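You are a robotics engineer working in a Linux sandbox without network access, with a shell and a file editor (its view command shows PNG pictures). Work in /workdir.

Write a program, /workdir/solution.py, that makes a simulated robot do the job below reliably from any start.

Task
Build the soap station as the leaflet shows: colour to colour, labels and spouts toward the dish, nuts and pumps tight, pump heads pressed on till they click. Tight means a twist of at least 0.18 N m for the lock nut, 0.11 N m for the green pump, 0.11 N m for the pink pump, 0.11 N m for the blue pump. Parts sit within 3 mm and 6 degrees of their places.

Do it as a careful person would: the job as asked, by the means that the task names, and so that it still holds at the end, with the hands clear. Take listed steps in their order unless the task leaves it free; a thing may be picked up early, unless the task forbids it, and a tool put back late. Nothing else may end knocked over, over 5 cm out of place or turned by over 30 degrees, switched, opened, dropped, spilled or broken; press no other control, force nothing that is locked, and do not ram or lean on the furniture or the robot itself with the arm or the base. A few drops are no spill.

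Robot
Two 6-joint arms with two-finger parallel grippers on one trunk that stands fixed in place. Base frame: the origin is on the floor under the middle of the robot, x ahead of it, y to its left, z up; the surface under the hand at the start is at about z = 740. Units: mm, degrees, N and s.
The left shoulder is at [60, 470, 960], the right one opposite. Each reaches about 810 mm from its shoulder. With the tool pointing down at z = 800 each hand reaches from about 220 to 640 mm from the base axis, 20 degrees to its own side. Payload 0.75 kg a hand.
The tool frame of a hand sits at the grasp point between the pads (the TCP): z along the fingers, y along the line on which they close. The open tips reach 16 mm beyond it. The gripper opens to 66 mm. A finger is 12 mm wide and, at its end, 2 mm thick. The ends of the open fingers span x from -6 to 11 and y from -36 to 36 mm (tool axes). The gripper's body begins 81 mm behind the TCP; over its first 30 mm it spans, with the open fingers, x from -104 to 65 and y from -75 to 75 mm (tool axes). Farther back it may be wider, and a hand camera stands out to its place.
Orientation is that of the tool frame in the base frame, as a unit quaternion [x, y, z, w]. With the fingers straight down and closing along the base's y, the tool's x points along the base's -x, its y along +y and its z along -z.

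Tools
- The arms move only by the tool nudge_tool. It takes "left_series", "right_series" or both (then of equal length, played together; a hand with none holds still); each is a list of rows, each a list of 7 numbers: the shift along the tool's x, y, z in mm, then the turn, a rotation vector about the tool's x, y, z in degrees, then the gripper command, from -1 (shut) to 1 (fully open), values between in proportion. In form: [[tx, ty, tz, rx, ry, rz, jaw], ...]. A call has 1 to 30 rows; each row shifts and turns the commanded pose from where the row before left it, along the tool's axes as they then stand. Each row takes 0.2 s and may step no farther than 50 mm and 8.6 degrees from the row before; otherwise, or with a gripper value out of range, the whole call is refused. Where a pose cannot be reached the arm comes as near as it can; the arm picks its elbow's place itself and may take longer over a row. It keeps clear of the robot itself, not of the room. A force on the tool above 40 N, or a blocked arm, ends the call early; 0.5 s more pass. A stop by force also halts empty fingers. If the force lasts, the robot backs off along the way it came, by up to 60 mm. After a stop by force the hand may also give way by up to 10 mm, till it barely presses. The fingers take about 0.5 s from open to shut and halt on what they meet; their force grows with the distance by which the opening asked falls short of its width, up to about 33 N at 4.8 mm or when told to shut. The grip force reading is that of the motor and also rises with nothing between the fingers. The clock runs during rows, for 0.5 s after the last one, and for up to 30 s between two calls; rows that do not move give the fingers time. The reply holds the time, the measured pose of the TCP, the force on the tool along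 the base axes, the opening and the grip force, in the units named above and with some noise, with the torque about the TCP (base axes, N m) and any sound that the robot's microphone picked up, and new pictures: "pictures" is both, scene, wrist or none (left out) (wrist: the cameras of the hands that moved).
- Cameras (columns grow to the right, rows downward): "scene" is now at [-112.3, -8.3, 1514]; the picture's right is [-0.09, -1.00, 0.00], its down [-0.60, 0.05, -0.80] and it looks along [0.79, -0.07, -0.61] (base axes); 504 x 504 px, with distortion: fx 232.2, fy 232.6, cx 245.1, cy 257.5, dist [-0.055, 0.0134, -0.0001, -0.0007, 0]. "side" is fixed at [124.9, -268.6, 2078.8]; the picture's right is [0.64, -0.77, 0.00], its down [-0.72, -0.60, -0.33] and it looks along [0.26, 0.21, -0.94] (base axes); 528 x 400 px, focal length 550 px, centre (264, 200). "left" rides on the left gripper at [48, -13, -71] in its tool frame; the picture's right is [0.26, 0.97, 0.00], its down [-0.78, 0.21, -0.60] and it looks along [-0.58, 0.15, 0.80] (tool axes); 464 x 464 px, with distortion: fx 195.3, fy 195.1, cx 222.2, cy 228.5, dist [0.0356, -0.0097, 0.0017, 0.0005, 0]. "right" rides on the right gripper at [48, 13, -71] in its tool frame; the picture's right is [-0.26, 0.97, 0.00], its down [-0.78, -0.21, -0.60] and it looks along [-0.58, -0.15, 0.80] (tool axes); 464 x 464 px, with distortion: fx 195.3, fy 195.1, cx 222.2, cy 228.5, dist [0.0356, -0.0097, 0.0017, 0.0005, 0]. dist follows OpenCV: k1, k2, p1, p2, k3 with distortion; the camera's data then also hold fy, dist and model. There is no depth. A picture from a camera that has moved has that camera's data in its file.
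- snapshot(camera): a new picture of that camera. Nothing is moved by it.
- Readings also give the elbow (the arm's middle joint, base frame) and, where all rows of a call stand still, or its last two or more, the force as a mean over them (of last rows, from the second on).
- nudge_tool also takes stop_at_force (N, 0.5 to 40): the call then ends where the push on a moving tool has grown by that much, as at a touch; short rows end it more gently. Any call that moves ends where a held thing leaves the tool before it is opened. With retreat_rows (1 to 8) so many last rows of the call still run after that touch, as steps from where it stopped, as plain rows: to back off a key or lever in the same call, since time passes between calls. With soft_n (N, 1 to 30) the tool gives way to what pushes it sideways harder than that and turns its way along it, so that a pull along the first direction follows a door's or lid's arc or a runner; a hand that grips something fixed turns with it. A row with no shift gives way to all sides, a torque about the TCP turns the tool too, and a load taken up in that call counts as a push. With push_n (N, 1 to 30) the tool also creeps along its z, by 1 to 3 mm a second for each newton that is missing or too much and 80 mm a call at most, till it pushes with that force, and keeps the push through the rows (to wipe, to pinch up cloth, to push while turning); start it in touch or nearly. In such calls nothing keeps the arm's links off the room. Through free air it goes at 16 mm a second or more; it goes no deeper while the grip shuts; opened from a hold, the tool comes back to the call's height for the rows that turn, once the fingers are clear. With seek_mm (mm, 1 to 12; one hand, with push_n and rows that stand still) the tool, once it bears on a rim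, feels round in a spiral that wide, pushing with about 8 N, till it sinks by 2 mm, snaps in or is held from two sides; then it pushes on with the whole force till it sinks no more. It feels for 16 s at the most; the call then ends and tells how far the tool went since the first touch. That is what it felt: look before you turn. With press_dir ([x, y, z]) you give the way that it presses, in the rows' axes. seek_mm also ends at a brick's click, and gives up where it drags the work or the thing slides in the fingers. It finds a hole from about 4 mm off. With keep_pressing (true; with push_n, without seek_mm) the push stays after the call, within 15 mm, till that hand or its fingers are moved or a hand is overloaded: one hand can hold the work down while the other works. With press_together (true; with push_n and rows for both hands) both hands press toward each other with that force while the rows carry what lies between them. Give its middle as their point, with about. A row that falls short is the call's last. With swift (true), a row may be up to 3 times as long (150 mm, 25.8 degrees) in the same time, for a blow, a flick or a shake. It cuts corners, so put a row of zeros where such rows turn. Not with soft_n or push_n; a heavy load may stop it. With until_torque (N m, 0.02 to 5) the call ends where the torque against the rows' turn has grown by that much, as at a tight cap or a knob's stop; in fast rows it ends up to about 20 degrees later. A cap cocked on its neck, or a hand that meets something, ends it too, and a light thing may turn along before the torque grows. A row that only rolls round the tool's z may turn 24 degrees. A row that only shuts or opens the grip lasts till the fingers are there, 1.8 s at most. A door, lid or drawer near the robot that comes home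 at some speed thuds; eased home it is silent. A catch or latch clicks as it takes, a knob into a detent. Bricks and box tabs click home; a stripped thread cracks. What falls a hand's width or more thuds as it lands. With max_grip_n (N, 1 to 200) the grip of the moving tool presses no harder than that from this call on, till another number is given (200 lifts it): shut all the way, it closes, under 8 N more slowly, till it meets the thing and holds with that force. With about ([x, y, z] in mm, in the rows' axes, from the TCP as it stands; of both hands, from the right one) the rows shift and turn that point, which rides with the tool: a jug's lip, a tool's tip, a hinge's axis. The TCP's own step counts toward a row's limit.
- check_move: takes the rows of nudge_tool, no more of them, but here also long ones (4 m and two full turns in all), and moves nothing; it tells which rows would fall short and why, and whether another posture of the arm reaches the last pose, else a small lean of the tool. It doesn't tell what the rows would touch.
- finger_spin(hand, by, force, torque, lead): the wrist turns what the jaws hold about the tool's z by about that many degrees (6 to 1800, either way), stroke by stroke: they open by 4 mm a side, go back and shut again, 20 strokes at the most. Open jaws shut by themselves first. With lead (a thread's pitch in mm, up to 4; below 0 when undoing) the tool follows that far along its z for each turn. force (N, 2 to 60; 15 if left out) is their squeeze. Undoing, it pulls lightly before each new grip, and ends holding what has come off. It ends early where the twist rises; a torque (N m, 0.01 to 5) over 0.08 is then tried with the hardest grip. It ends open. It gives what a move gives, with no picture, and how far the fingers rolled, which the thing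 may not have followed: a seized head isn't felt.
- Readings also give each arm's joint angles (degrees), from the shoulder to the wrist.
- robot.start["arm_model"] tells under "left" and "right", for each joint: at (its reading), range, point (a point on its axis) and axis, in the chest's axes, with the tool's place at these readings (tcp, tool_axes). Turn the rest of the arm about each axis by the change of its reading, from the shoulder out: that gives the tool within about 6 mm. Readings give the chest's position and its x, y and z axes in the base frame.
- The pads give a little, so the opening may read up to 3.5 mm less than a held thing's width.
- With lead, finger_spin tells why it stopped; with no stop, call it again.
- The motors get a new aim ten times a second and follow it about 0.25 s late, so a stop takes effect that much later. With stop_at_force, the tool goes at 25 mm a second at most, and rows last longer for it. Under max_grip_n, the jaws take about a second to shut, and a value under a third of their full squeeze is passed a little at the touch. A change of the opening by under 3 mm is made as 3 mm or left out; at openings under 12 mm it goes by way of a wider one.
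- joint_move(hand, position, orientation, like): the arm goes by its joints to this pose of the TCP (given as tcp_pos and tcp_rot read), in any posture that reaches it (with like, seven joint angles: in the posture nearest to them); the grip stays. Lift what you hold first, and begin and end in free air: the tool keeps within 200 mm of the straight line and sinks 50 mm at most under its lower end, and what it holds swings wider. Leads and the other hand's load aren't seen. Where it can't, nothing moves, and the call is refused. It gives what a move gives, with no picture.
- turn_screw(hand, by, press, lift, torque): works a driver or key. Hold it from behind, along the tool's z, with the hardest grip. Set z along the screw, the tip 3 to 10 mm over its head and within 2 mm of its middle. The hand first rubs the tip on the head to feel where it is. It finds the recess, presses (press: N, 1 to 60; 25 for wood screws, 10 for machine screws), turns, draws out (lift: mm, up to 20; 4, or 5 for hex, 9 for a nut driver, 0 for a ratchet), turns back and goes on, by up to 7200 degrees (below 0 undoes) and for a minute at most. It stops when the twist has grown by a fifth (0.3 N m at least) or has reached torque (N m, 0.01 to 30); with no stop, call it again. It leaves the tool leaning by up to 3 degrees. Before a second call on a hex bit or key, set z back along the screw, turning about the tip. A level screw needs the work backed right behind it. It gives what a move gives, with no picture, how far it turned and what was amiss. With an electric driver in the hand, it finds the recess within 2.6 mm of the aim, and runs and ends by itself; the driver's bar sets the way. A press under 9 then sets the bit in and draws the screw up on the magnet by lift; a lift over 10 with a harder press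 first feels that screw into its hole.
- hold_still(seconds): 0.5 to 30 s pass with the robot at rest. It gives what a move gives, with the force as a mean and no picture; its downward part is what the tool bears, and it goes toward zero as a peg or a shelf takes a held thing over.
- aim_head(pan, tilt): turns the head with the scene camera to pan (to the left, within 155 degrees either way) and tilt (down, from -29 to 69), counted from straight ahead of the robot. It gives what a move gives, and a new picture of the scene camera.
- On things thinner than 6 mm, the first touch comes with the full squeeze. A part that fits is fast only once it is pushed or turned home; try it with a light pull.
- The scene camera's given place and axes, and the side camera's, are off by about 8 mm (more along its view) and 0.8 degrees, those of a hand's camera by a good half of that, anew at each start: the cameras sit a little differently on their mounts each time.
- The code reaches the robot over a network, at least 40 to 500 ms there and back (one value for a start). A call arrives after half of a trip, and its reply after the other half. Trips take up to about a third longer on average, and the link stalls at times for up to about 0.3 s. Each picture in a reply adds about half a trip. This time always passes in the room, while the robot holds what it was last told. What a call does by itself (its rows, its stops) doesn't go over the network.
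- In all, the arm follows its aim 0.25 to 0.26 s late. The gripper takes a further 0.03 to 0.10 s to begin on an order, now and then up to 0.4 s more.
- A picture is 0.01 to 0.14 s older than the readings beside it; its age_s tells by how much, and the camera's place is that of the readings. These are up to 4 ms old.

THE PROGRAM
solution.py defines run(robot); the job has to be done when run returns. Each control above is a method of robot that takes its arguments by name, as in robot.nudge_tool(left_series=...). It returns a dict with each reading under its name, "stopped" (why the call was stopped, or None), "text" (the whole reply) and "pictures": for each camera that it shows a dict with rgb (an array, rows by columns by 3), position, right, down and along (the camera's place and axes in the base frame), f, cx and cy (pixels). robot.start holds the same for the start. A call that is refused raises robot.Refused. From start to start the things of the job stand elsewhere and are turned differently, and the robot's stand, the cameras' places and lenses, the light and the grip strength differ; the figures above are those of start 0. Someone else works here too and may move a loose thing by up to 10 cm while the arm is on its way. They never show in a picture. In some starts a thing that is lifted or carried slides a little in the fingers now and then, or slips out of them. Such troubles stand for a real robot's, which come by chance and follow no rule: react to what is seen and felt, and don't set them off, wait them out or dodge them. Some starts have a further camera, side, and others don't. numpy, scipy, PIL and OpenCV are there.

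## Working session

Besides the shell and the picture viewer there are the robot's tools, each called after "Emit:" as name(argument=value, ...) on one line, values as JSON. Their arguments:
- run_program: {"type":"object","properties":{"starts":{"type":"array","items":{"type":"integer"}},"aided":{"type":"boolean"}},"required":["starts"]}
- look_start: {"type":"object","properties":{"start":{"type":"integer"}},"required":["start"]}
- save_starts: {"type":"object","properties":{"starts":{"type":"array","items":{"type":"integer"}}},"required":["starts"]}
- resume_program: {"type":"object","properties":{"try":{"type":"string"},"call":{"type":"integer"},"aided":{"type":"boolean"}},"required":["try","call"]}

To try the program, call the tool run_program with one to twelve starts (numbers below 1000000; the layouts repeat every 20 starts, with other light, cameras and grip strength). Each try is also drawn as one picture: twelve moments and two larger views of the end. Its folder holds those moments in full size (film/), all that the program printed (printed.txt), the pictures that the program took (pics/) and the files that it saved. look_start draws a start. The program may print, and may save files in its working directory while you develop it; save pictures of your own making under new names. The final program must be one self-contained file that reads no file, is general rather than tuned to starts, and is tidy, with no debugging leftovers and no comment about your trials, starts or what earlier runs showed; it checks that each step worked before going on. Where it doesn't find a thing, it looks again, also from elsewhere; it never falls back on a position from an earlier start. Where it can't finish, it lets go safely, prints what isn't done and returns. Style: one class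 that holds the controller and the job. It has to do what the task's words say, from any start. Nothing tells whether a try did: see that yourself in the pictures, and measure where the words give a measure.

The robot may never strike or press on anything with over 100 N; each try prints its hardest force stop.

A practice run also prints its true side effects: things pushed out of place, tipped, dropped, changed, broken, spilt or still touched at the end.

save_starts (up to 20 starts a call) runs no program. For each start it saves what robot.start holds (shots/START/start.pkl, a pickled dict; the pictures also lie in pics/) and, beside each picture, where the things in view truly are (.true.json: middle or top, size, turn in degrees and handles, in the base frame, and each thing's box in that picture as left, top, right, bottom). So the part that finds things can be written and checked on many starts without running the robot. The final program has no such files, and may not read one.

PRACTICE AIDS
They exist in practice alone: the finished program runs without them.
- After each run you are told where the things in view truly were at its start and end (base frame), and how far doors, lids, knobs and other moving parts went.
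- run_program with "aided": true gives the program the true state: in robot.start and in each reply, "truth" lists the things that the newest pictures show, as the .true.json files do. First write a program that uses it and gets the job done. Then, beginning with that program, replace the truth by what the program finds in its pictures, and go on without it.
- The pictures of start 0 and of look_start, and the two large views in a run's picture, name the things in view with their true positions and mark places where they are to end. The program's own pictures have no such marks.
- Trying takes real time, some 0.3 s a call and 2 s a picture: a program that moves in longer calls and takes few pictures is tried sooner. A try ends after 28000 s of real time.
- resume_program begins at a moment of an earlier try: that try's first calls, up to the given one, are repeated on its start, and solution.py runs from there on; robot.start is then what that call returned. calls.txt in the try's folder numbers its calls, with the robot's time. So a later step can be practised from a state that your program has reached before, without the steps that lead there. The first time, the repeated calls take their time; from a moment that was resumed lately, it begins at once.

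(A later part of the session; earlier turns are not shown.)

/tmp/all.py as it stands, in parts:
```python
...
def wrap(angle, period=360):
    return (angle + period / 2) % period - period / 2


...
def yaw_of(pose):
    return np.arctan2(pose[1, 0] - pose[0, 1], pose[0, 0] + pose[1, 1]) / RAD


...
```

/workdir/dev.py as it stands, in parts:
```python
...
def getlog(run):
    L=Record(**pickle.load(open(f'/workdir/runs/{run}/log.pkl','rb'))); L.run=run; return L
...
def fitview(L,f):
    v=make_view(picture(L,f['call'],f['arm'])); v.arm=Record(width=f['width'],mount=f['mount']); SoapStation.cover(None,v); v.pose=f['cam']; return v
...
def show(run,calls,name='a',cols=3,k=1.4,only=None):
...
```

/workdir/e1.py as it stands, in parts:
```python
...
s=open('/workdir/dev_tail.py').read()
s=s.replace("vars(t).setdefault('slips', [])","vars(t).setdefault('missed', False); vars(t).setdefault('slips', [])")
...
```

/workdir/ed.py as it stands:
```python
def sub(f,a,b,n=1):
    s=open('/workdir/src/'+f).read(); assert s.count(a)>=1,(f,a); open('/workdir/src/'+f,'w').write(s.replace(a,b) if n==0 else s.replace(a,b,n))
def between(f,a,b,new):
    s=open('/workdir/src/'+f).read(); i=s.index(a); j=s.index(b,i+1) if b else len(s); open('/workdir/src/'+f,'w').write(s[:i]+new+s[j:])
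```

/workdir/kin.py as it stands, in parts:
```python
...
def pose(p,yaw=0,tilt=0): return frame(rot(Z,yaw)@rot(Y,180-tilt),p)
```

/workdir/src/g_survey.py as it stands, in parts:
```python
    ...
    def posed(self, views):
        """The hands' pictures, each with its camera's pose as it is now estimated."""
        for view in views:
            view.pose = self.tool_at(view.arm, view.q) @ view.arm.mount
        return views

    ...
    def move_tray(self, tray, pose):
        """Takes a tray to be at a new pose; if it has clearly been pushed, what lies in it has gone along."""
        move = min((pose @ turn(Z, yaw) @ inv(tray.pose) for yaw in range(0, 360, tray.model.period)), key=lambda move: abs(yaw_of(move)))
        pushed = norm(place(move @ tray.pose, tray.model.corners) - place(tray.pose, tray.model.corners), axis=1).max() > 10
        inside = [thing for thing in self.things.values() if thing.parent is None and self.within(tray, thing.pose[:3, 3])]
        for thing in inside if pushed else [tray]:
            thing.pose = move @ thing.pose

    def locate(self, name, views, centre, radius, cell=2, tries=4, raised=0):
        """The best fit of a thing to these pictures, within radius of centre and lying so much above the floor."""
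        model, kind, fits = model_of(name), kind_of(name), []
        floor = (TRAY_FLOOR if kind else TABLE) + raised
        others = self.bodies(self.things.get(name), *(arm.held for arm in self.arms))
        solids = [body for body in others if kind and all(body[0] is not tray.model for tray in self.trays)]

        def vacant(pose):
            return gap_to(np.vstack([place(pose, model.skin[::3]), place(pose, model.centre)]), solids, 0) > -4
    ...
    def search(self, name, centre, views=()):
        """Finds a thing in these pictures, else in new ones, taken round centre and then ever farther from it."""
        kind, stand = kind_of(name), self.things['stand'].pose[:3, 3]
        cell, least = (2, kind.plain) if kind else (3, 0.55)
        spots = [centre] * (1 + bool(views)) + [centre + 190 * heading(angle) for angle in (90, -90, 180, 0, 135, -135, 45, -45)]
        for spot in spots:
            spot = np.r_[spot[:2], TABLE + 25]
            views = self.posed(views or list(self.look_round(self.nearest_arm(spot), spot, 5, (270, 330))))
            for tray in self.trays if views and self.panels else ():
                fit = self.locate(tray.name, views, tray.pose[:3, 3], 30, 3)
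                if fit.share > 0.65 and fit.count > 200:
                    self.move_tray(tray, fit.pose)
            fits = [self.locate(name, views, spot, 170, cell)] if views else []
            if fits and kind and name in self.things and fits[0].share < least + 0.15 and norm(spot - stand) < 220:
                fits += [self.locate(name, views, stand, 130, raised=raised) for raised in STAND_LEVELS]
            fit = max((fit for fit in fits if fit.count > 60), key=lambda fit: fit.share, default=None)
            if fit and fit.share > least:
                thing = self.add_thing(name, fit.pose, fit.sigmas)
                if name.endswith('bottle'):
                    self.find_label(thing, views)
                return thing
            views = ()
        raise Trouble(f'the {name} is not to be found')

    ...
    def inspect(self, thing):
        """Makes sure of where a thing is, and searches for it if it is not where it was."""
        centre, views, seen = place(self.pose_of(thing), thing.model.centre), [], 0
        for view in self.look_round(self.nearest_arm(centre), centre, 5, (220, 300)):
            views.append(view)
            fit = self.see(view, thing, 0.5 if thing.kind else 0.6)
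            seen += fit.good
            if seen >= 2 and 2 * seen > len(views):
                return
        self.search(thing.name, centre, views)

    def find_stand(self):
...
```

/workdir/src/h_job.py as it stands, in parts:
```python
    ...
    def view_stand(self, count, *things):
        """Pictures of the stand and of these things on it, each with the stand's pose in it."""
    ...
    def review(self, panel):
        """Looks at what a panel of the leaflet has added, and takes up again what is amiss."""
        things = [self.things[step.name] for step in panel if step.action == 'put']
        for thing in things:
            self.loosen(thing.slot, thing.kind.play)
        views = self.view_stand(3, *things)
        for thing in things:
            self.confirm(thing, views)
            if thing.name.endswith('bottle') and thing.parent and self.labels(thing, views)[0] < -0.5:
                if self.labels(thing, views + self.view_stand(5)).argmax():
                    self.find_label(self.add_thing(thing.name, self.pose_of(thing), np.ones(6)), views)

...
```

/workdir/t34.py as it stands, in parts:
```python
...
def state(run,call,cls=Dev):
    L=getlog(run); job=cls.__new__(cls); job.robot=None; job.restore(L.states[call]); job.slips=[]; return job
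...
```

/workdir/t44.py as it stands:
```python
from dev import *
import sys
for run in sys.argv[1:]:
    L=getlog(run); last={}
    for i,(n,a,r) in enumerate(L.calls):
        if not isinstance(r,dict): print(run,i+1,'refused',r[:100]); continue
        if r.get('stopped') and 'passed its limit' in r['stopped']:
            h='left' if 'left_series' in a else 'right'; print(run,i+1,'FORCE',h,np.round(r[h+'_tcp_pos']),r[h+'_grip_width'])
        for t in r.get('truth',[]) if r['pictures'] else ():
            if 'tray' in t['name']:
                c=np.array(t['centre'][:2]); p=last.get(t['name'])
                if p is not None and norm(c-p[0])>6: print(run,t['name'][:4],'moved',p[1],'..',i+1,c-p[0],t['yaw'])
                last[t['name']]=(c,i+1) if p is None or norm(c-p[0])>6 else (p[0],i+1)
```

Emit:
run_program(starts=[260,269,270,268,261,262,266,271,276,279,264,278])

```text
start 260: the program ran to its end; ended at 1823 s after 741 calls; force stops 0; side effects: none; picture: runs/042_start260/film.png
truly, at the start (base frame, mm): soap station stand middle [522.0, 2.0, 800.0], turned 177.0 degrees; drip dish middle [488.0, -204.0, 752.0], turned -4.0 degrees; drip grid middle [484.0, -279.0, 754.0], turned -4.0 degrees; lock bar middle [529.0, -354.0, 760.0], turned -4.0 degrees; green pump bottle middle [562.0, 201.0, 800.0], turned -90.0 degrees; pink pump bottle middle [562.0, 349.0, 800.0], turned -90.0 degrees; blue pump bottle middle [562.0, 275.0, 800.0], turned -90.0 degrees; lock nut middle [608.0, -217.0, 753.0], turned -94.0 degrees; lock nut middle [603.0, -284.0, 753.0], turned -94.0 degrees; green pump middle [490.0, 275.0, 802.0], turned -90.0 degrees; green pump head middle [417.0, 200.0, 753.0], turned -25.0 degrees; pink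 pump middle [490.0, 201.0, 802.0], turned -90.0 degrees; pink pump head middle [417.0, 274.0, 753.0], turned -25.0 degrees; blue pump middle [490.0, 349.0, 802.0], turned -90.0 degrees; blue pump head middle [417.0, 348.0, 753.0], turned -25.0 degrees; pump bottle tray middle [526.0, 275.0, 779.0], turned -90.0 degrees
truly, at the end (base frame, mm): soap station stand middle [434.0, 31.0, 800.0], turned 85.0 degrees; drip dish middle [468.0, 27.0, 760.0], turned 85.0 degrees; drip grid middle [467.0, 27.0, 766.0], turned -95.0 degrees; lock bar middle [399.0, 34.0, 841.0], turned -95.0 degrees; green pump bottle middle [394.0, -23.0, 808.0], turned 86.0 degrees; pink pump bottle middle [399.0, 33.0, 808.0], turned 85.0 degrees; blue pump bottle middle [404.0, 91.0, 808.0], turned 83.0 degrees; lock nut middle [390.0, -72.0, 855.0], turned -92.0 degrees; lock nut middle [409.0, 139.0, 855.0], turned 2.0 degrees; green pump middle [394.0, -23.0, 833.0], turned -140.0 degrees; green pump head middle [416.0, -25.0, 885.0], turned 86.0 degrees; pink pump middle [399.0, 33.0, 833.0], turned -140.0 degrees; pink pump head middle [420.0, 32.0, 885.0], turned 85.0 degrees; blue pump middle [404.0, 91.0, 833.0], turned -126.0 degrees; blue pump head middle [426.0, 89.0, 884.0], turned 84.0 degrees; pump bottle tray middle [524.0, 278.0, 779.0], turned -90.0 degrees
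The soap station is built.

start 269: the program ran to its end; ended at 1678 s after 721 calls; force stops 0; side effects: none; picture: runs/042_start269/film.png
truly, at the start (base frame, mm): soap station stand middle [441.0, 12.0, 800.0], turned 101.0 degrees; drip dish middle [376.0, -200.0, 752.0], turned 0.0 degrees; drip grid middle [376.0, -275.0, 754.0], turned 0.0 degrees; lock bar middle [426.0, -347.0, 760.0], turned 0.0 degrees; green pump bottle middle [462.0, 201.0, 800.0], turned -90.0 degrees; pink pump bottle middle [462.0, 349.0, 800.0], turned -90.0 degrees; blue pump bottle middle [462.0, 275.0, 800.0], turned -90.0 degrees; lock nut middle [496.0, -205.0, 753.0], turned -90.0 degrees; lock nut middle [496.0, -273.0, 753.0], turned -90.0 degrees; green pump middle [390.0, 275.0, 802.0], turned -90.0 degrees; green pump head middle [317.0, 200.0, 753.0], turned -25.0 degrees; pink pump middle [390.0, 201.0, 802.0], turned -90.0 degrees; pink pump head middle [317.0, 274.0, 753.0], turned -25.0 degrees; blue pump middle [390.0, 349.0, 802.0], turned -90.0 degrees; blue pump head middle [317.0, 348.0, 753.0], turned -25.0 degrees; pump bottle tray middle [426.0, 275.0, 779.0], turned -90.0 degrees
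truly, at the end (base frame, mm): soap station stand middle [344.0, 31.0, 800.0], turned 85.0 degrees; drip dish middle [377.0, 28.0, 760.0], turned 85.0 degrees; drip grid middle [377.0, 27.0, 766.0], turned 85.0 degrees; lock bar middle [310.0, 34.0, 841.0], turned 85.0 degrees; green pump bottle middle [304.0, -22.0, 808.0], turned 85.0 degrees; pink pump bottle middle [308.0, 35.0, 808.0], turned 85.0 degrees; blue pump bottle middle [313.0, 91.0, 808.0], turned 83.0 degrees; lock nut middle [318.0, 140.0, 855.0], turned -117.0 degrees; lock nut middle [300.0, -72.0, 855.0], turned -69.0 degrees; green pump middle [304.0, -22.0, 833.0], turned -120.0 degrees; green pump head middle [325.0, -24.0, 885.0], turned 84.0 degrees; pink pump middle [308.0, 35.0, 833.0], turned -112.0 degrees; pink pump head middle [329.0, 33.0, 885.0], turned 84.0 degrees; blue pump middle [313.0, 91.0, 833.0], turned -139.0 degrees; blue pump head middle [335.0, 89.0, 885.0], turned 86.0 degrees; pump bottle tray middle [425.0, 275.0, 779.0], turned -90.0 degrees
The soap station is built.

start 270: the program ran to its end; ended at 1524 s after 685 calls; force stops 0; side effects: none; picture: runs/042_start270/film.png
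truly, at the start (base frame, mm): soap station stand middle [353.0, 145.0, 800.0], turned -99.0 degrees; drip dish middle [326.0, -50.0, 752.0], turned 0.0 degrees; drip grid middle [326.0, -125.0, 754.0], turned 0.0 degrees; lock bar middle [376.0, -197.0, 760.0], turned 0.0 degrees; green pump bottle middle [412.0, 351.0, 800.0], turned -90.0 degrees; pink pump bottle middle [425.0, 509.0, 800.0], turned 85.0 degrees; blue pump bottle middle [412.0, 425.0, 800.0], turned -90.0 degrees; lock nut middle [446.0, -55.0, 753.0], turned -90.0 degrees; lock nut middle [446.0, -123.0, 753.0], turned -90.0 degrees; green pump middle [340.0, 425.0, 802.0], turned -90.0 degrees; green pump head middle [267.0, 350.0, 753.0], turned -25.0 degrees; pink pump middle [340.0, 351.0, 802.0], turned -90.0 degrees; pink pump head middle [267.0, 424.0, 753.0], turned -25.0 degrees; blue pump middle [340.0, 499.0, 802.0], turned -90.0 degrees; blue pump head middle [267.0, 498.0, 753.0], turned -25.0 degrees; pump bottle tray middle [376.0, 425.0, 779.0], turned -90.0 degrees
truly, at the end (base frame, mm): soap station stand middle [344.0, 148.0, 800.0], turned -99.0 degrees; drip dish middle [311.0, 153.0, 760.0], turned -99.0 degrees; drip grid middle [312.0, 153.0, 766.0], turned 81.0 degrees; lock bar middle [378.0, 142.0, 841.0], turned -99.0 degrees; green pump bottle middle [388.0, 199.0, 808.0], turned -99.0 degrees; pink pump bottle middle [378.0, 142.0, 808.0], turned -99.0 degrees; blue pump bottle middle [370.0, 86.0, 808.0], turned -99.0 degrees; lock nut middle [395.0, 247.0, 855.0], turned -146.0 degrees; lock nut middle [363.0, 38.0, 855.0], turned -102.0 degrees; green pump middle [388.0, 199.0, 833.0], turned -128.0 degrees; green pump head middle [367.0, 203.0, 886.0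], turned -100.0 degrees; pink pump middle [378.0, 142.0, 833.0], turned -115.0 degrees; pink pump head middle [358.0, 145.0, 886.0], turned -98.0 degrees; blue pump middle [370.0, 86.0, 833.0], turned -159.0 degrees; blue pump head middle [349.0, 90.0, 885.0], turned -101.0 degrees; pump bottle tray middle [385.0, 425.0, 779.0], turned -89.0 degrees
The soap station is built.

start 268: the program ran to its end; ended at 1973 s after 903 calls; force stops 0; side effects: none; picture: runs/042_start268/film.png
truly, at the start (base frame, mm): soap station stand middle [602.0, 104.0, 800.0], turned 124.0 degrees; drip dish middle [526.0, -100.0, 752.0], turned 0.0 degrees; drip grid middle [526.0, -175.0, 754.0], turned 0.0 degrees; lock bar middle [576.0, -247.0, 760.0], turned 0.0 degrees; green pump bottle middle [612.0, 301.0, 800.0], turned -90.0 degrees; pink pump bottle middle [612.0, 449.0, 800.0], turned -90.0 degrees; blue pump bottle middle [628.0, 367.0, 800.0], turned -157.0 degrees; lock nut middle [668.0, -108.0, 753.0], turned -26.0 degrees; lock nut middle [655.0, -189.0, 753.0], turned -76.0 degrees; green pump middle [540.0, 375.0, 802.0], turned -90.0 degrees; green pump head middle [467.0, 300.0, 753.0], turned -25.0 degrees; pink pump middle [540.0, 301.0, 802.0], turned -90.0 degrees; pink pump head middle [467.0, 374.0, 753.0], turned -25.0 degrees; blue pump middle [540.0, 449.0, 802.0], turned -90.0 degrees; blue pump head middle [467.0, 448.0, 753.0], turned -25.0 degrees; pump bottle tray middle [576.0, 375.0, 779.0], turned -90.0 degrees
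truly, at the end (base frame, mm): soap station stand middle [463.0, 132.0, 800.0], turned 80.0 degrees; drip dish middle [497.0, 126.0, 760.0], turned 80.0 degrees; drip grid middle [496.0, 125.0, 766.0], turned 80.0 degrees; lock bar middle [429.0, 137.0, 841.0], turned 79.0 degrees; green pump bottle middle [419.0, 82.0, 808.0], turned 78.0 degrees; pink pump bottle middle [429.0, 138.0, 808.0], turned 79.0 degrees; blue pump bottle middle [439.0, 194.0, 808.0], turned 80.0 degrees; lock nut middle [410.0, 34.0, 855.0], turned 20.0 degrees; lock nut middle [448.0, 243.0, 855.0], turned -163.0 degrees; green pump middle [419.0, 82.0, 833.0], turned -146.0 degrees; green pump head middle [440.0, 79.0, 885.0], turned 81.0 degrees; pink pump middle [429.0, 138.0, 833.0], turned -115.0 degrees; pink pump head middle [450.0, 135.0, 885.0], turned 79.0 degrees; blue pump middle [439.0, 194.0, 833.0], turned -130.0 degrees; blue pump head middle [460.0, 190.0, 885.0], turned 81.0 degrees; pump bottle tray middle [574.0, 376.0, 779.0], turned -90.0 degrees
The soap station is built.

start 261: the program ran to its end; ended at 1640 s after 730 calls; force stops 0; side effects: none; picture: runs/042_start261/film.png
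truly, at the start (base frame, mm): soap station stand middle [408.0, 61.0, 800.0], turned -34.0 degrees; drip dish middle [376.0, -150.0, 752.0], turned 0.0 degrees; drip grid middle [376.0, -225.0, 754.0], turned 0.0 degrees; lock bar middle [426.0, -297.0, 760.0], turned 0.0 degrees; green pump bottle middle [462.0, 251.0, 800.0], turned -90.0 degrees; pink pump bottle middle [496.0, 390.0, 800.0], turned -95.0 degrees; blue pump bottle middle [462.0, 325.0, 800.0], turned -90.0 degrees; lock nut middle [496.0, -155.0, 753.0], turned -90.0 degrees; lock nut middle [496.0, -223.0, 753.0], turned -90.0 degrees; green pump middle [390.0, 325.0, 802.0], turned -90.0 degrees; green pump head middle [317.0, 250.0, 753.0], turned -25.0 degrees; pink pump middle [390.0, 251.0, 802.0], turned -90.0 degrees; pink pump head middle [317.0, 324.0, 753.0], turned -25.0 degrees; blue pump middle [422.0, 433.0, 761.0], turned 75.0 degrees; blue pump head middle [317.0, 398.0, 753.0], turned -25.0 degrees; soap stand tray middle [426.0, -225.0, 748.0], turned -90.0 degrees
truly, at the end (base frame, mm): soap station stand middle [376.0, 56.0, 800.0], turned 65.0 degrees; drip dish middle [407.0, 42.0, 760.0], turned 65.0 degrees; drip grid middle [408.0, 41.0, 766.0], turned 65.0 degrees; lock bar middle [344.0, 70.0, 841.0], turned 65.0 degrees; green pump bottle middle [320.0, 18.0, 808.0], turned 65.0 degrees; pink pump bottle middle [344.0, 71.0, 808.0], turned 65.0 degrees; blue pump bottle middle [368.0, 122.0, 808.0], turned 65.0 degrees; lock nut middle [300.0, -26.0, 855.0], turned -99.0 degrees; lock nut middle [388.0, 167.0, 855.0], turned 17.0 degrees; green pump middle [320.0, 18.0, 833.0], turned -144.0 degrees; green pump head middle [339.0, 9.0, 885.0], turned 64.0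 degrees; pink pump middle [344.0, 71.0, 833.0], turned -124.0 degrees; pink pump head middle [363.0, 62.0, 885.0], turned 65.0 degrees; blue pump middle [368.0, 122.0, 833.0], turned 39.0 degrees; blue pump head middle [387.0, 113.0, 885.0], turned 65.0 degrees; pump bottle tray middle [427.0, 326.0, 779.0], turned -90.0 degrees
The soap station is built.

start 262: the program ran to its end; ended at 1610 s after 762 calls; force stops 0; side effects: none; picture: runs/042_start262/film.png
truly, at the start (base frame, mm): soap station stand middle [485.0, 81.0, 800.0], turned 13.0 degrees; drip dish middle [423.0, -100.0, 752.0], turned 0.0 degrees; drip grid middle [423.0, -175.0, 754.0], turned 0.0 degrees; lock bar middle [473.0, -246.0, 760.0], turned 0.0 degrees; green pump bottle middle [512.0, 301.0, 800.0], turned -90.0 degrees; pink pump bottle middle [554.0, 454.0, 800.0], turned 177.0 degrees; blue pump bottle middle [512.0, 375.0, 800.0], turned -90.0 degrees; lock nut middle [543.0, -104.0, 753.0], turned -90.0 degrees; lock nut middle [529.0, -171.0, 753.0], turned 36.0 degrees; green pump middle [440.0, 375.0, 802.0], turned -90.0 degrees; green pump head middle [367.0, 300.0, 753.0], turned -25.0 degrees; pink pump middle [440.0, 301.0, 802.0], turned -90.0 degrees; pink pump head middle [367.0, 374.0, 753.0], turned -25.0 degrees; blue pump middle [568.0, 382.0, 759.0], turned 73.0 degrees; blue pump head middle [367.0, 448.0, 753.0], turned -25.0 degrees; pump bottle tray middle [476.0, 375.0, 779.0], turned -90.0 degrees
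truly, at the end (base frame, mm): soap station stand middle [380.0, 73.0, 800.0], turned 83.0 degrees; drip dish middle [413.0, 69.0, 760.0], turned 83.0 degrees; drip grid middle [412.0, 68.0, 766.0], turned 83.0 degrees; lock bar middle [346.0, 79.0, 841.0], turned -97.0 degrees; green pump bottle middle [339.0, 21.0, 808.0], turned 82.0 degrees; pink pump bottle middle [346.0, 77.0, 808.0], turned 83.0 degrees; blue pump bottle middle [352.0, 134.0, 808.0], turned 82.0 degrees; lock nut middle [358.0, 183.0, 855.0], turned -126.0 degrees; lock nut middle [333.0, -28.0, 855.0], turned 40.0 degrees; green pump middle [339.0, 21.0, 833.0], turned -142.0 degrees; green pump head middle [360.0, 18.0, 885.0], turned 83.0 degrees; pink pump middle [346.0, 77.0, 833.0], turned -111.0 degrees; pink pump head middle [367.0, 75.0, 886.0], turned 83.0 degrees; blue pump middle [352.0, 134.0, 833.0], turned 81.0 degrees; blue pump head middle [374.0, 132.0, 884.0], turned 84.0 degrees; pump bottle tray middle [478.0, 376.0, 779.0], turned -91.0 degrees
The soap station is built.

start 266: the program ran to its end; ended at 1855 s after 773 calls; force stops 0; side effects: none; picture: runs/042_start266/film.png
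truly, at the start (base frame, mm): soap station stand middle [475.0, 128.0, 800.0], turned 87.0 degrees; drip dish middle [426.0, -50.0, 752.0], turned 0.0 degrees; drip grid middle [426.0, -125.0, 754.0], turned 0.0 degrees; lock bar middle [476.0, -197.0, 760.0], turned 0.0 degrees; green pump bottle middle [512.0, 351.0, 800.0], turned -90.0 degrees; pink pump bottle middle [512.0, 499.0, 800.0], turned -90.0 degrees; blue pump bottle middle [512.0, 425.0, 800.0], turned -90.0 degrees; lock nut middle [546.0, -55.0, 753.0], turned -90.0 degrees; lock nut middle [527.0, -105.0, 753.0], turned -172.0 degrees; green pump middle [440.0, 425.0, 802.0], turned -90.0 degrees; green pump head middle [367.0, 350.0, 753.0], turned -25.0 degrees; pink pump middle [440.0, 351.0, 802.0], turned -90.0 degrees; pink pump head middle [367.0, 424.0, 753.0], turned -25.0 degrees; blue pump middle [569.0, 498.0, 759.0], turned 85.0 degrees; blue pump head middle [367.0, 498.0, 753.0], turned -25.0 degrees; pump bottle tray middle [476.0, 425.0, 779.0], turned -90.0 degrees
truly, at the end (base frame, mm): soap station stand middle [459.0, 135.0, 800.0], turned 71.0 degrees; drip dish middle [491.0, 125.0, 760.0], turned 71.0 degrees; drip grid middle [490.0, 124.0, 766.0], turned 71.0 degrees; lock bar middle [426.0, 147.0, 841.0], turned 70.0 degrees; green pump bottle middle [407.0, 92.0, 808.0], turned 71.0 degrees; pink pump bottle middle [425.0, 147.0, 808.0], turned 70.0 degrees; blue pump bottle middle [445.0, 201.0, 808.0], turned 69.0 degrees; lock nut middle [461.0, 247.0, 855.0], turned 161.0 degrees; lock nut middle [391.0, 47.0, 855.0], turned -162.0 degrees; green pump middle [407.0, 92.0, 833.0], turned -139.0 degrees; green pump head middle [427.0, 85.0, 885.0], turned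 69.0 degrees; pink pump middle [425.0, 147.0, 833.0], turned -122.0 degrees; pink pump head middle [445.0, 140.0, 886.0], turned 71.0 degrees; blue pump middle [445.0, 201.0, 833.0], turned 34.0 degrees; blue pump head middle [465.0, 194.0, 885.0], turned 72.0 degrees; pump bottle tray middle [477.0, 424.0, 779.0], turned -90.0 degrees
The soap station is built.

start 271: the program ran to its end; ended at 1964 s after 852 calls; force stops 1, the hardest at 60 N; side effects: none; picture: runs/042_start271/film.png
truly, at the start (base frame, mm): soap station stand middle [572.0, 84.0, 800.0], turned -89.0 degrees; drip dish middle [526.0, -100.0, 752.0], turned 0.0 degrees; drip grid middle [539.0, -171.0, 754.0], turned -4.0 degrees; lock bar middle [576.0, -247.0, 760.0], turned 0.0 degrees; green pump bottle middle [612.0, 301.0, 800.0], turned -90.0 degrees; pink pump bottle middle [612.0, 449.0, 800.0], turned -90.0 degrees; blue pump bottle middle [639.0, 372.0, 800.0], turned 116.0 degrees; lock nut middle [646.0, -105.0, 753.0], turned -90.0 degrees; lock nut middle [646.0, -173.0, 753.0], turned -90.0 degrees; green pump middle [566.0, 358.0, 759.0], turned -124.0 degrees; green pump head middle [467.0, 300.0, 753.0], turned -25.0 degrees; pink pump middle [540.0, 301.0, 802.0], turned -90.0 degrees; pink pump head middle [467.0, 374.0, 753.0], turned -25.0 degrees; blue pump middle [540.0, 449.0, 802.0], turned -90.0 degrees; blue pump head middle [467.0, 448.0, 753.0], turned -25.0 degrees; soap stand tray middle [576.0, -175.0, 748.0], turned -90.0 degrees
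truly, at the end (base frame, mm): soap station stand middle [482.0, 134.0, 800.0], turned 82.0 degrees; drip dish middle [516.0, 129.0, 760.0], turned -98.0 degrees; drip grid middle [516.0, 128.0, 766.0], turned -98.0 degrees; lock bar middle [448.0, 140.0, 841.0], turned 82.0 degrees; green pump bottle middle [439.0, 83.0, 808.0], turned 82.0 degrees; pink pump bottle middle [448.0, 139.0, 808.0], turned 82.0 degrees; blue pump bottle middle [455.0, 196.0, 808.0], turned 82.0 degrees; lock nut middle [462.0, 244.0, 855.0], turned -104.0 degrees; lock nut middle [433.0, 34.0, 855.0], turned -86.0 degrees; green pump middle [439.0, 83.0, 833.0], turned -173.0 degrees; green pump head middle [460.0, 81.0, 885.0], turned 84.0 degrees; pink pump middle [448.0, 139.0, 833.0], turned -127.0 degrees; pink pump head middle [469.0, 136.0, 885.0], turned 81.0 degrees; blue pump middle [455.0, 196.0, 833.0], turned -143.0 degrees; blue pump head middle [476.0, 194.0, 885.0], turned 85.0 degrees; pump bottle tray middle [574.0, 387.0, 779.0], turned -86.0 degrees
The soap station is built.

start 276: the program ran to its end; ended at 1810 s after 822 calls; force stops 0; side effects: none; picture: runs/042_start276/film.png
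truly, at the start (base frame, mm): soap station stand middle [425.0, 105.0, 800.0], turned -18.0 degrees; drip dish middle [376.0, -50.0, 752.0], turned 0.0 degrees; drip grid middle [376.0, -125.0, 754.0], turned 0.0 degrees; lock bar middle [426.0, -197.0, 760.0], turned 0.0 degrees; green pump bottle middle [462.0, 351.0, 800.0], turned -90.0 degrees; pink pump bottle middle [480.0, 504.0, 800.0], turned 129.0 degrees; blue pump bottle middle [443.0, 417.0, 800.0], turned 176.0 degrees; lock nut middle [500.0, -40.0, 753.0], turned -154.0 degrees; lock nut middle [483.0, -142.0, 753.0], turned -36.0 degrees; green pump middle [390.0, 425.0, 802.0], turned -90.0 degrees; green pump head middle [317.0, 350.0, 753.0], turned -25.0 degrees; pink pump middle [390.0, 351.0, 802.0], turned -90.0 degrees; pink pump head middle [317.0, 424.0, 753.0], turned -25.0 degrees; blue pump middle [501.0, 428.0, 759.0], turned 70.0 degrees; blue pump head middle [317.0, 498.0, 753.0], turned -25.0 degrees; soap stand tray middle [426.0, -125.0, 748.0], turned -90.0 degrees
truly, at the end (base frame, mm): soap station stand middle [340.0, 137.0, 800.0], turned -82.0 degrees; drip dish middle [307.0, 133.0, 760.0], turned 98.0 degrees; drip grid middle [307.0, 134.0, 766.0], turned 97.0 degrees; lock bar middle [374.0, 141.0, 841.0], turned -83.0 degrees; green pump bottle middle [367.0, 198.0, 808.0], turned -84.0 degrees; pink pump bottle middle [374.0, 141.0, 808.0], turned -82.0 degrees; blue pump bottle middle [382.0, 86.0, 808.0], turned -83.0 degrees; lock nut middle [361.0, 247.0, 855.0], turned 134.0 degrees; lock nut middle [389.0, 37.0, 855.0], turned -6.0 degrees; green pump middle [367.0, 198.0, 833.0], turned -113.0 degrees; green pump head middle [346.0, 195.0, 886.0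], turned -82.0 degrees; pink pump middle [374.0, 141.0, 833.0], turned -114.0 degrees; pink pump head middle [353.0, 138.0, 886.0], turned -81.0 degrees; blue pump middle [382.0, 86.0, 833.0], turned 150.0 degrees; blue pump head middle [360.0, 84.0, 886.0], turned -85.0 degrees; pump bottle tray middle [427.0, 425.0, 779.0], turned -90.0 degrees
The soap station is built.

start 279: the program ran to its end; ended at 1707 s after 752 calls; force stops 0; side effects: none; picture: runs/042_start279/film.png
truly, at the start (base frame, mm): soap station stand middle [445.0, 39.0, 800.0], turned -172.0 degrees; drip dish middle [389.0, -153.0, 752.0], turned -7.0 degrees; drip grid middle [380.0, -227.0, 754.0], turned -7.0 degrees; lock bar middle [420.0, -305.0, 760.0], turned -7.0 degrees; green pump bottle middle [462.0, 251.0, 800.0], turned -90.0 degrees; pink pump bottle middle [462.0, 399.0, 800.0], turned -90.0 degrees; blue pump bottle middle [479.0, 317.0, 800.0], turned 171.0 degrees; lock nut middle [508.0, -173.0, 753.0], turned -97.0 degrees; lock nut middle [485.0, -245.0, 753.0], turned -71.0 degrees; green pump middle [412.0, 323.0, 759.0], turned 132.0 degrees; green pump head middle [317.0, 250.0, 753.0], turned -25.0 degrees; pink pump middle [390.0, 251.0, 802.0], turned -90.0 degrees; pink pump head middle [317.0, 324.0, 753.0], turned -25.0 degrees; blue pump middle [390.0, 399.0, 802.0], turned -90.0 degrees; blue pump head middle [317.0, 398.0, 753.0], turned -25.0 degrees; pump bottle tray middle [426.0, 325.0, 779.0], turned -90.0 degrees
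truly, at the end (base frame, mm): soap station stand middle [334.0, 41.0, 800.0], turned 89.0 degrees; drip dish middle [368.0, 41.0, 760.0], turned 89.0 degrees; drip grid middle [369.0, 41.0, 766.0], turned -91.0 degrees; lock bar middle [299.0, 42.0, 841.0], turned 89.0 degrees; green pump bottle middle [298.0, -16.0, 808.0], turned 89.0 degrees; pink pump bottle middle [298.0, 42.0, 808.0], turned 89.0 degrees; blue pump bottle middle [299.0, 99.0, 808.0], turned 89.0 degrees; lock nut middle [301.0, 148.0, 855.0], turned -9.0 degrees; lock nut middle [297.0, -64.0, 855.0], turned -81.0 degrees; green pump middle [298.0, -16.0, 833.0], turned -65.0 degrees; green pump head middle [320.0, -16.0, 885.0], turned 89.0 degrees; pink pump middle [298.0, 42.0, 833.0], turned -128.0 degrees; pink pump head middle [319.0, 41.0, 886.0], turned 88.0 degrees; blue pump middle [299.0, 99.0, 833.0], turned -122.0 degrees; blue pump head middle [321.0, 99.0, 885.0], turned 91.0 degrees; pump bottle tray middle [421.0, 326.0, 779.0], turned -91.0 degrees
The soap station is built.

start 264: the program ran to its end; ended at 1724 s after 700 calls; force stops 0; side effects: none; picture: runs/042_start264/film.png
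truly, at the start (base frame, mm): soap station stand middle [436.0, 143.0, 800.0], turned 26.0 degrees; drip dish middle [376.0, -50.0, 752.0], turned 0.0 degrees; drip grid middle [376.0, -125.0, 754.0], turned 0.0 degrees; lock bar middle [426.0, -197.0, 760.0], turned 0.0 degrees; green pump bottle middle [462.0, 351.0, 800.0], turned -90.0 degrees; pink pump bottle middle [462.0, 499.0, 800.0], turned -90.0 degrees; blue pump bottle middle [462.0, 425.0, 800.0], turned -90.0 degrees; lock nut middle [516.0, -58.0, 753.0], turned 120.0 degrees; lock nut middle [496.0, -123.0, 753.0], turned -90.0 degrees; green pump middle [390.0, 425.0, 802.0], turned -90.0 degrees; green pump head middle [317.0, 350.0, 753.0], turned -25.0 degrees; pink pump middle [390.0, 351.0, 802.0], turned -90.0 degrees; pink pump head middle [317.0, 424.0, 753.0], turned -25.0 degrees; blue pump middle [390.0, 499.0, 802.0], turned -90.0 degrees; blue pump head middle [317.0, 498.0, 753.0], turned -25.0 degrees; blue pyjama top middle [454.0, -629.0, 775.0], its own corners (two of the hem, then the upper outer ends) [[478.0, -689.0, 741.0], [431.0, -638.0, 741.0], [465.0, -523.0, 741.0], [493.0, -604.0, 741.0]], the middle of its top edge [476.0, -613.0, 817.0], 17% lying open
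truly, at the end (base frame, mm): soap station stand middle [340.0, 129.0, 800.0], turned -93.0 degrees; drip dish middle [307.0, 130.0, 760.0], turned 87.0 degrees; drip grid middle [308.0, 131.0, 766.0], turned 87.0 degrees; lock bar middle [374.0, 126.0, 841.0], turned 87.0 degrees; green pump bottle middle [377.0, 183.0, 808.0], turned -93.0 degrees; pink pump bottle middle [375.0, 127.0, 808.0], turned -93.0 degrees; blue pump bottle middle [373.0, 70.0, 808.0], turned -93.0 degrees; lock nut middle [380.0, 233.0, 855.0], turned 8.0 degrees; lock nut middle [370.0, 21.0, 855.0], turned -82.0 degrees; green pump middle [377.0, 183.0, 833.0], turned -122.0 degrees; green pump head middle [356.0, 184.0, 886.0], turned -91.0 degrees; pink pump middle [375.0, 127.0, 833.0], turned -122.0 degrees; pink pump head middle [353.0, 128.0, 885.0], turned -93.0 degrees; blue pump middle [373.0, 70.0, 833.0], turned -152.0 degrees; blue pump head middle [351.0, 71.0, 885.0], turned -94.0 degrees; pump bottle tray middle [425.0, 429.0, 779.0], turned -90.0 degrees
The soap station is built.

start 278: the program ran to its end; ended at 1789 s after 829 calls; force stops 0; side effects: none; picture: runs/042_start278/film.png
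truly, at the start (base frame, mm): soap station stand middle [494.0, 58.0, 800.0], turned 12.0 degrees; drip dish middle [426.0, -150.0, 752.0], turned 0.0 degrees; drip grid middle [426.0, -225.0, 754.0], turned 0.0 degrees; lock bar middle [476.0, -297.0, 760.0], turned 0.0 degrees; green pump bottle middle [512.0, 251.0, 800.0], turned -90.0 degrees; pink pump bottle middle [512.0, 399.0, 800.0], turned -90.0 degrees; blue pump bottle middle [512.0, 325.0, 800.0], turned -90.0 degrees; lock nut middle [564.0, -176.0, 753.0], turned -87.0 degrees; lock nut middle [524.0, -228.0, 753.0], turned 5.0 degrees; green pump middle [440.0, 325.0, 802.0], turned -90.0 degrees; green pump head middle [367.0, 250.0, 753.0], turned -25.0 degrees; pink pump middle [440.0, 251.0, 802.0], turned -90.0 degrees; pink pump head middle [367.0, 324.0, 753.0], turned -25.0 degrees; blue pump middle [440.0, 399.0, 802.0], turned -90.0 degrees; blue pump head middle [367.0, 398.0, 753.0], turned -25.0 degrees; pump bottle tray middle [476.0, 325.0, 779.0], turned -90.0 degrees
truly, at the end (base frame, mm): soap station stand middle [368.0, 58.0, 800.0], turned 79.0 degrees; drip dish middle [402.0, 52.0, 760.0], turned 80.0 degrees; drip grid middle [401.0, 52.0, 766.0], turned -101.0 degrees; lock bar middle [334.0, 64.0, 841.0], turned -101.0 degrees; green pump bottle middle [323.0, 8.0, 808.0], turned 81.0 degrees; pink pump bottle middle [334.0, 64.0, 808.0], turned 79.0 degrees; blue pump bottle middle [344.0, 120.0, 808.0], turned 78.0 degrees; lock nut middle [353.0, 168.0, 855.0], turned -8.0 degrees; lock nut middle [314.0, -40.0, 855.0], turned 11.0 degrees; green pump middle [323.0, 8.0, 833.0], turned -160.0 degrees; green pump head middle [344.0, 4.0, 885.0], turned 79.0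 degrees; pink pump middle [334.0, 64.0, 833.0], turned -116.0 degrees; pink pump head middle [355.0, 60.0, 886.0], turned 79.0 degrees; blue pump middle [344.0, 120.0, 833.0], turned -132.0 degrees; blue pump head middle [365.0, 117.0, 885.0], turned 80.0 degrees; pump bottle tray middle [476.0, 325.0, 779.0], turned -90.0 degrees
The soap station is built.
```

```bash
cd /workdir; cp -r src src_042; for d in runs/042*; do grep -E "TROUBLE|relay|stuck|shove\? 0 " $d/trace.txt | awk -v s=${d: -3} '{$2="";print s,substr($0,1,70)}'; done; python t44.py 042_start271; grep -h "passed its limit" -B6 -A3 runs/042_start271/trace.txt | grep -v " fit " | cut -c1-220
```

```text
260 620  relay green head 3.302839620593965 left 0 22.8 [572.39 337.54 744
261 234  TROUBLE the nut 1 is not where it was
261 558  relay blue pump 2.963223281109281 left 80 30 [506.67 369.66 759. 
262 562  relay blue pump 2.7802448496609635 left -90 30 [564.75 381.71 759
262 698  TROUBLE the blue head is not where it was
266 286  relay nut 2 2.796058680435821 right 20 24.6 [401.1 -95.89 744. 0.
268 410  relay nut 2 10.348665654423181 right 30 24.6 [443.82 -27.4 740. 0
268 411  TROUBLE the nut 2 is not where it was
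268 423  relay nut 2 12.957255190569715 right 40 24.6 [566.29 8.4 740. 0. 
269 125  TROUBLE the green bottle has moved
271 303  stuck nut 2
271 666  relay green pump 6.504578789199844 left 90 15 [520.81 573.9 755. 
271 805  TROUBLE the left arm was stopped: stopped in row 4 (left hand): t
276 602  relay blue pump 2.504220024577223 left -90 30 [491.42 439.95 759.
278 127  TROUBLE the green bottle has moved
278 237  TROUBLE the left arm was stopped: stopped in row 6 (left hand): t
279 573  relay green pump 4.997211932837681 left 90 18.4 [494.03 338.42 75
279 574  TROUBLE the green pump is not where it was
279 584  relay green pump 9.729135957829751 left 90 18.4 [397.73 517.41 75
042_start271 805 FORCE left [485. 471. 833.] 42.6
803 1846.3 left [ 0.52 -1.05  2.43 -0.16 -0.1  -0.99]
803 1846.3 ===== put pink head
803 1846.3 plan blue head 1.4977472705974897 left 20
805 1852.5 STOPPED nudge_tool stopped in row 4 (left hand): the force on the tool passed its limit at 60 N (the readings are from after the stop); the commanded pose is now the measured one
805 1852.5 TROUBLE the left arm was stopped: stopped in row 4 (left hand): the force on the tool passed its limit at 60 N (the readings are from after the stop); the commanded pose is now the measured one
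815 1883.2 locate bottle tray share 0.82 n 699 [574.78 384.68 739.53  -0.21   0.64   4.02] 0
```

```bash
cd /workdir && cat > t45.py <<'E'
from dev import *
L=getlog('042_start271')
for i in range(801,807):
    n,a,r=L.calls[i]; s=np.array(a['left_series'])
    print(i+1,len(s),s[:,:3].sum(0).round(),np.round(r['left_tcp_pos']),r['left_grip_width'],np.round(r['left_force']),np.round(r['left_joint angles']))
print(np.array(L.calls[804][1]['left_series']).round(1))
show('042_start271',[803,804,806],cols=3,k=1.0)
L=getlog('042_start278')
for i in range(233,239):
    n,a,r=L.calls[i]; h='left' if 'left_series' in a else 'right'; s=np.array(a[h+'_series'])
    print(i+1,h,len(s),s[:,:3].sum(0).round(),np.round(r[h+'_tcp_pos']),r[h+'_grip_width'],np.round(r[h+'_force']),r['stopped'])
E
python t45.py; python tr.py 042_start271 803 830 v | cut -c1-150 | head -20;  python tr.py 042_start278 225 262 | cut -c1-150 | head -20
```

```text
802 2 [ 0. -0. -0.] [451. 139. 894.] 33.6 [-6.  5. -1.] [41. 45.  0. 53. -1. 93.  2.]
803 6 [  8.   1. -50.] [452. 139. 936.] 33.6 [ 5. -4. -2.] [ 41.  43.   0.  48.  -1. 100.   2.]
804 15 [281. 166. 101.] [484. 471. 833.] 41.7 [-8. -0. 31.] [  -9.   25.    0.  103.   24.   54. -111.]
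805 6 [ 17. -21.  37.] [485. 471. 833.] 42.6 [-7. -0. -0.] [  -9.   25.    0.  104.   25.   53. -111.]
806 4 [ -3.   7. -10.] [487. 471. 836.] 42.6 [-1.  0. -4.] [  -9.   24.    0.  104.   25.   53. -111.]
807 8 [-19.   6. -55.] [487. 472. 894.] 42.6 [-0.  0. -6.] [  -9.   18.    0.  101.   23.   60. -107.]
[[-0.1  0.5 -2.1 -0.7 -0.  -0.3  0.3]
 [ 4.9 -6.5 11.5  0.3  0.1 -1.4  0.3]
 [ 5.1 -6.3 11.5  0.3  0.1 -1.3  0.3]
 [ 5.2 -6.2 11.6  0.3  0.  -1.3  0.3]
 [ 2.1 -2.4  4.6  0.1  0.  -0.5  0.3]
 [ 0.   0.   0.  -0.   0.   0.   0.3]]
234 left 2 [ 3. -4. -5.] [512. 397. 848.] 38.9 [-10.   1.   1.] None
235 left 2 [0. 0. 0.] [513. 398. 849.] 38.9 [-7.  1.  1.] None
236 left 2 [0. 0. 0.] [513. 398. 849.] 20.3 [-6.  0.  1.] None
237 left 6 [  3.  -4. -46.] [514. 399. 885.] 0.0 [ 2.  0. -1.] stopped in row 6 (left hand): the held thing left the tool; the commanded pose is now the measured one
238 left 4 [  3.  -4. -12.] [514. 398. 888.] 0.0 [-1.  0. -5.] None
239 left 8 [  3.  -5. -60.] [515. 398. 947.] 0.0 [ 0. -0. -6.] None
803 left [0.5 -1.1 2.4 -0.2 -0.1 -1]
803 ===== put pink head
803 plan blue head 1.5 left 20
804 fit blue head SLID share 0.84 n 91 off 2.6 [-13 -2.1 -0.1 0 0 4.7]
805 STOPPED nudge_tool stopped in row 4 (left hand): the force on the tool passed its limit at 60 N (the readings are from after the stop); the comman
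805 TROUBLE the left arm was stopped: stopped in row 4 (left hand): the force on the tool passed its limit at 60 N (the readings are from after the st
815 locate bottle tray share 0.82 n 699 [574.8 384.7 739.5 -0.2 0.6 4] 0
815 locate parts tray share 0.00 n 0 [551.5 -156.7 740 0 0 7.5] 0
815 locate blue head share 0.80 n 276 [469.4 467.6 744 -0.3 0.1 -20.7] 0
815 ===== put blue head
815 plan blue head 1.6 left 30
826 gripped blue head 21.9 of 22.8 [1.5 -0.1 1.5 0.4 -0.2 -0.2]
226 left [-0.7 -1 0.2 -0.3 -0.1 0.7]
226 ===== put green bottle
226 plan pink bottle 0.5 left 0
236 gripped pink bottle 20.3 of 22 [-0.1 1.4 0.8 -0.1 -0.2 0]
237 STOPPED nudge_tool stopped in row 6 (left hand): the held thing left the tool; the commanded pose is now the measured one
237 TROUBLE the left arm was stopped: stopped in row 6 (left hand): the held thing left the tool; the commanded pose is now the measured one
247 locate bottle tray share 0.84 n 734 [468.2 325.1 737.9 0 0.2 0.3] 0
247 locate parts tray share 0.45 n 11 [469.5 -240.8 739.3 0.2 -0.3 87.1] 0
247 locate pink bottle share 0.79 n 367 [506.4 402.5 744.6 -0.1 0.1 -96.1] 0
247 label pink bottle [1.8 -0.8 -1.3 -0.8]
247 ===== put pink bottle
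247 plan pink bottle 0.4 left 0
256 gripped pink bottle 20.2 of 22 [0.1 -0.9 1.6 0.1 -0.1 -0.1]
```

View /workdir/v/a.png

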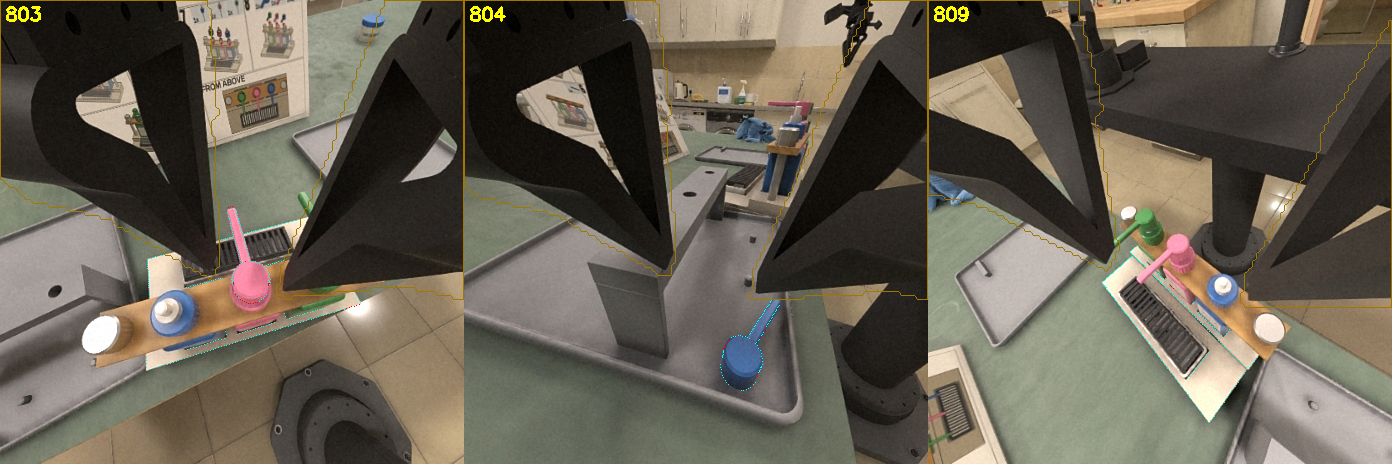

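```bash
cd /workdir && cat > e1.py <<'E'
from ed import *
between('g_survey.py',"            for tray in self.trays if views and self.panels else ():","            fits = [self.locate(name, views, spot, 170, cell)]","""            self.check_trays(views)
""")
sub('g_survey.py',"""    def locate(self, name""",'''    def check_trays(self, views):
        """Measures anew each tray that shows well in these pictures, once the work has begun."""
        for tray in self.trays if views and self.panels else ():
            fit = self.locate(tray.name, self.posed(views), tray.pose[:3, 3], 30, 3)
            if fit.share > 0.65 and fit.count > 200:
                self.move_tray(tray, fit.pose)

    def locate(self, name''')
sub('g_survey.py',"""            if seen >= 2 and 2 * seen > len(views):
                return
""","""            if seen >= 2 and 2 * seen > len(views):
                self.check_trays(views)
                return
""")
sub('h_job.py',"""        views = self.view_stand(3, *things)
""","""        views = self.view_stand(3, *things)
        self.check_trays(views)
""")
E
python e1.py; python build.py full.py; sed -n '/^def views_of/,/^def [a-z]/p' dev.py | head -16; sed -n '/^def fitview/,/^def [a-z]/p' dev.py | head; cat > t49.py <<'E'
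from t34 import *
import re
for run in sys.argv[1:]:
    L=getlog(run); out=[]; t0=time.process_time(); n=0
    for l in open(f'runs/{run}/trace.txt'):
        w=l.split()
        if len(w)>3 and (w[2]=='confirm' and w[3] in('dish','grid','bar') or w[2:5]==['confirm','nut','1'] or w[2:4]==['confirm','green'] or w[2]=='dragged'):
            c=int(w[0]); k=2 if w[2]=='dragged' else 3
            job=state(run,min(s for s in L.states if s>=c)); views=[]
            for cc in range(c-k+1,c+1):
                F=[f for f in L.fits if f['call']==cc]
                if F: v=fitview(L,F[-1]); v.pose=F[-1]['cam']; views.append(v)
            for tray in job.trays:
                fit=job.locate(tray.name,views,tray.pose[:3,3],30,3); n+=1
                if fit.share>.65 and fit.count>100: out.append('%d%s n%d %s'%(c,tray.name[0],fit.count,np.r_[(fit.pose-tray.pose)[:2,3],wrap(yaw_of(fit.pose)-yaw_of(tray.pose),180)].round().astype(int)))
    print(run[-3:],'cpu/locate %.1f'%((time.process_time()-t0)/n),'; '.join(out))
E
python t49.py 042_start271 042_start270 042_start279 042_start268 042_start266
```

```text
2348 lines
def views_of(L,job,first=0,last=9999):
    for i,(n,a,r) in enumerate(L.calls):
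        if not isinstance(r,dict) or not first<=i+1<=last or 'time_s' not in r: continue
        job.read(r)
        for arm in job.arms:
            if arm.name in r['pictures']:
                v=make_view(picture(L,i+1,arm.name)); v.arm=arm; v.q=arm.q; v.call=i+1; v.width=arm.width; job.cover(v)
                job.renew(job.jitter,(.2,.2,.2,.08,.08,.08)); job.loosen(arm.slot[:6],.015); yield v
def closeups(run,items,cols=4,size=330,name='a'):
def fitview(L,f):
    v=make_view(picture(L,f['call'],f['arm'])); v.arm=Record(width=f['width'],mount=f['mount']); SoapStation.cover(None,v); v.pose=f['cam']; return v
def others(f,name):
271 cpu/locate 0.5 166b n109 [ 0 -3  0]; 181b n111 [ 0 -5  0]; 256b n146 [ 0 -6  0]; 284b n163 [ 0 -4  0]; 550b n151 [ 3 -3  0]; 749b n134 [-15   7   5]; 847b n187 [ 0 -3  1]
270 cpu/locate 0.6 152b n176 [-1  0  0]; 413b n133 [-3 -6  0]; 596b n222 [-1  2  0]; 681b n122 [8 2 2]
279 cpu/locate 0.5 134b n111 [-1 -4  0]; 213b n160 [ 1 -4  0]; 239b n147 [ 2 -4  0]; 668p n100 [ 0 -2  0]
268 cpu/locate 0.5 42b n144 [-2 -9  0]; 99b n113 [  0 -11  -1]; 132b n139 [ 2 -7 -1]; 256b n140 [-2 -8  0]; 353b n205 [-1 -8  0]; 391b n118 [-1  3  0]; 627b n174 [-2 -9  1]; 804b n127 [-2 -6  0]; 898b n138 [ 0 -5  0]
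266 cpu/locate 0.5 64b n135 [ 1 -1  0]; 123p n154 [-1 -7  3]; 139b n177 [2 6 0]; 768b n184 [ 4 -4  0]
```

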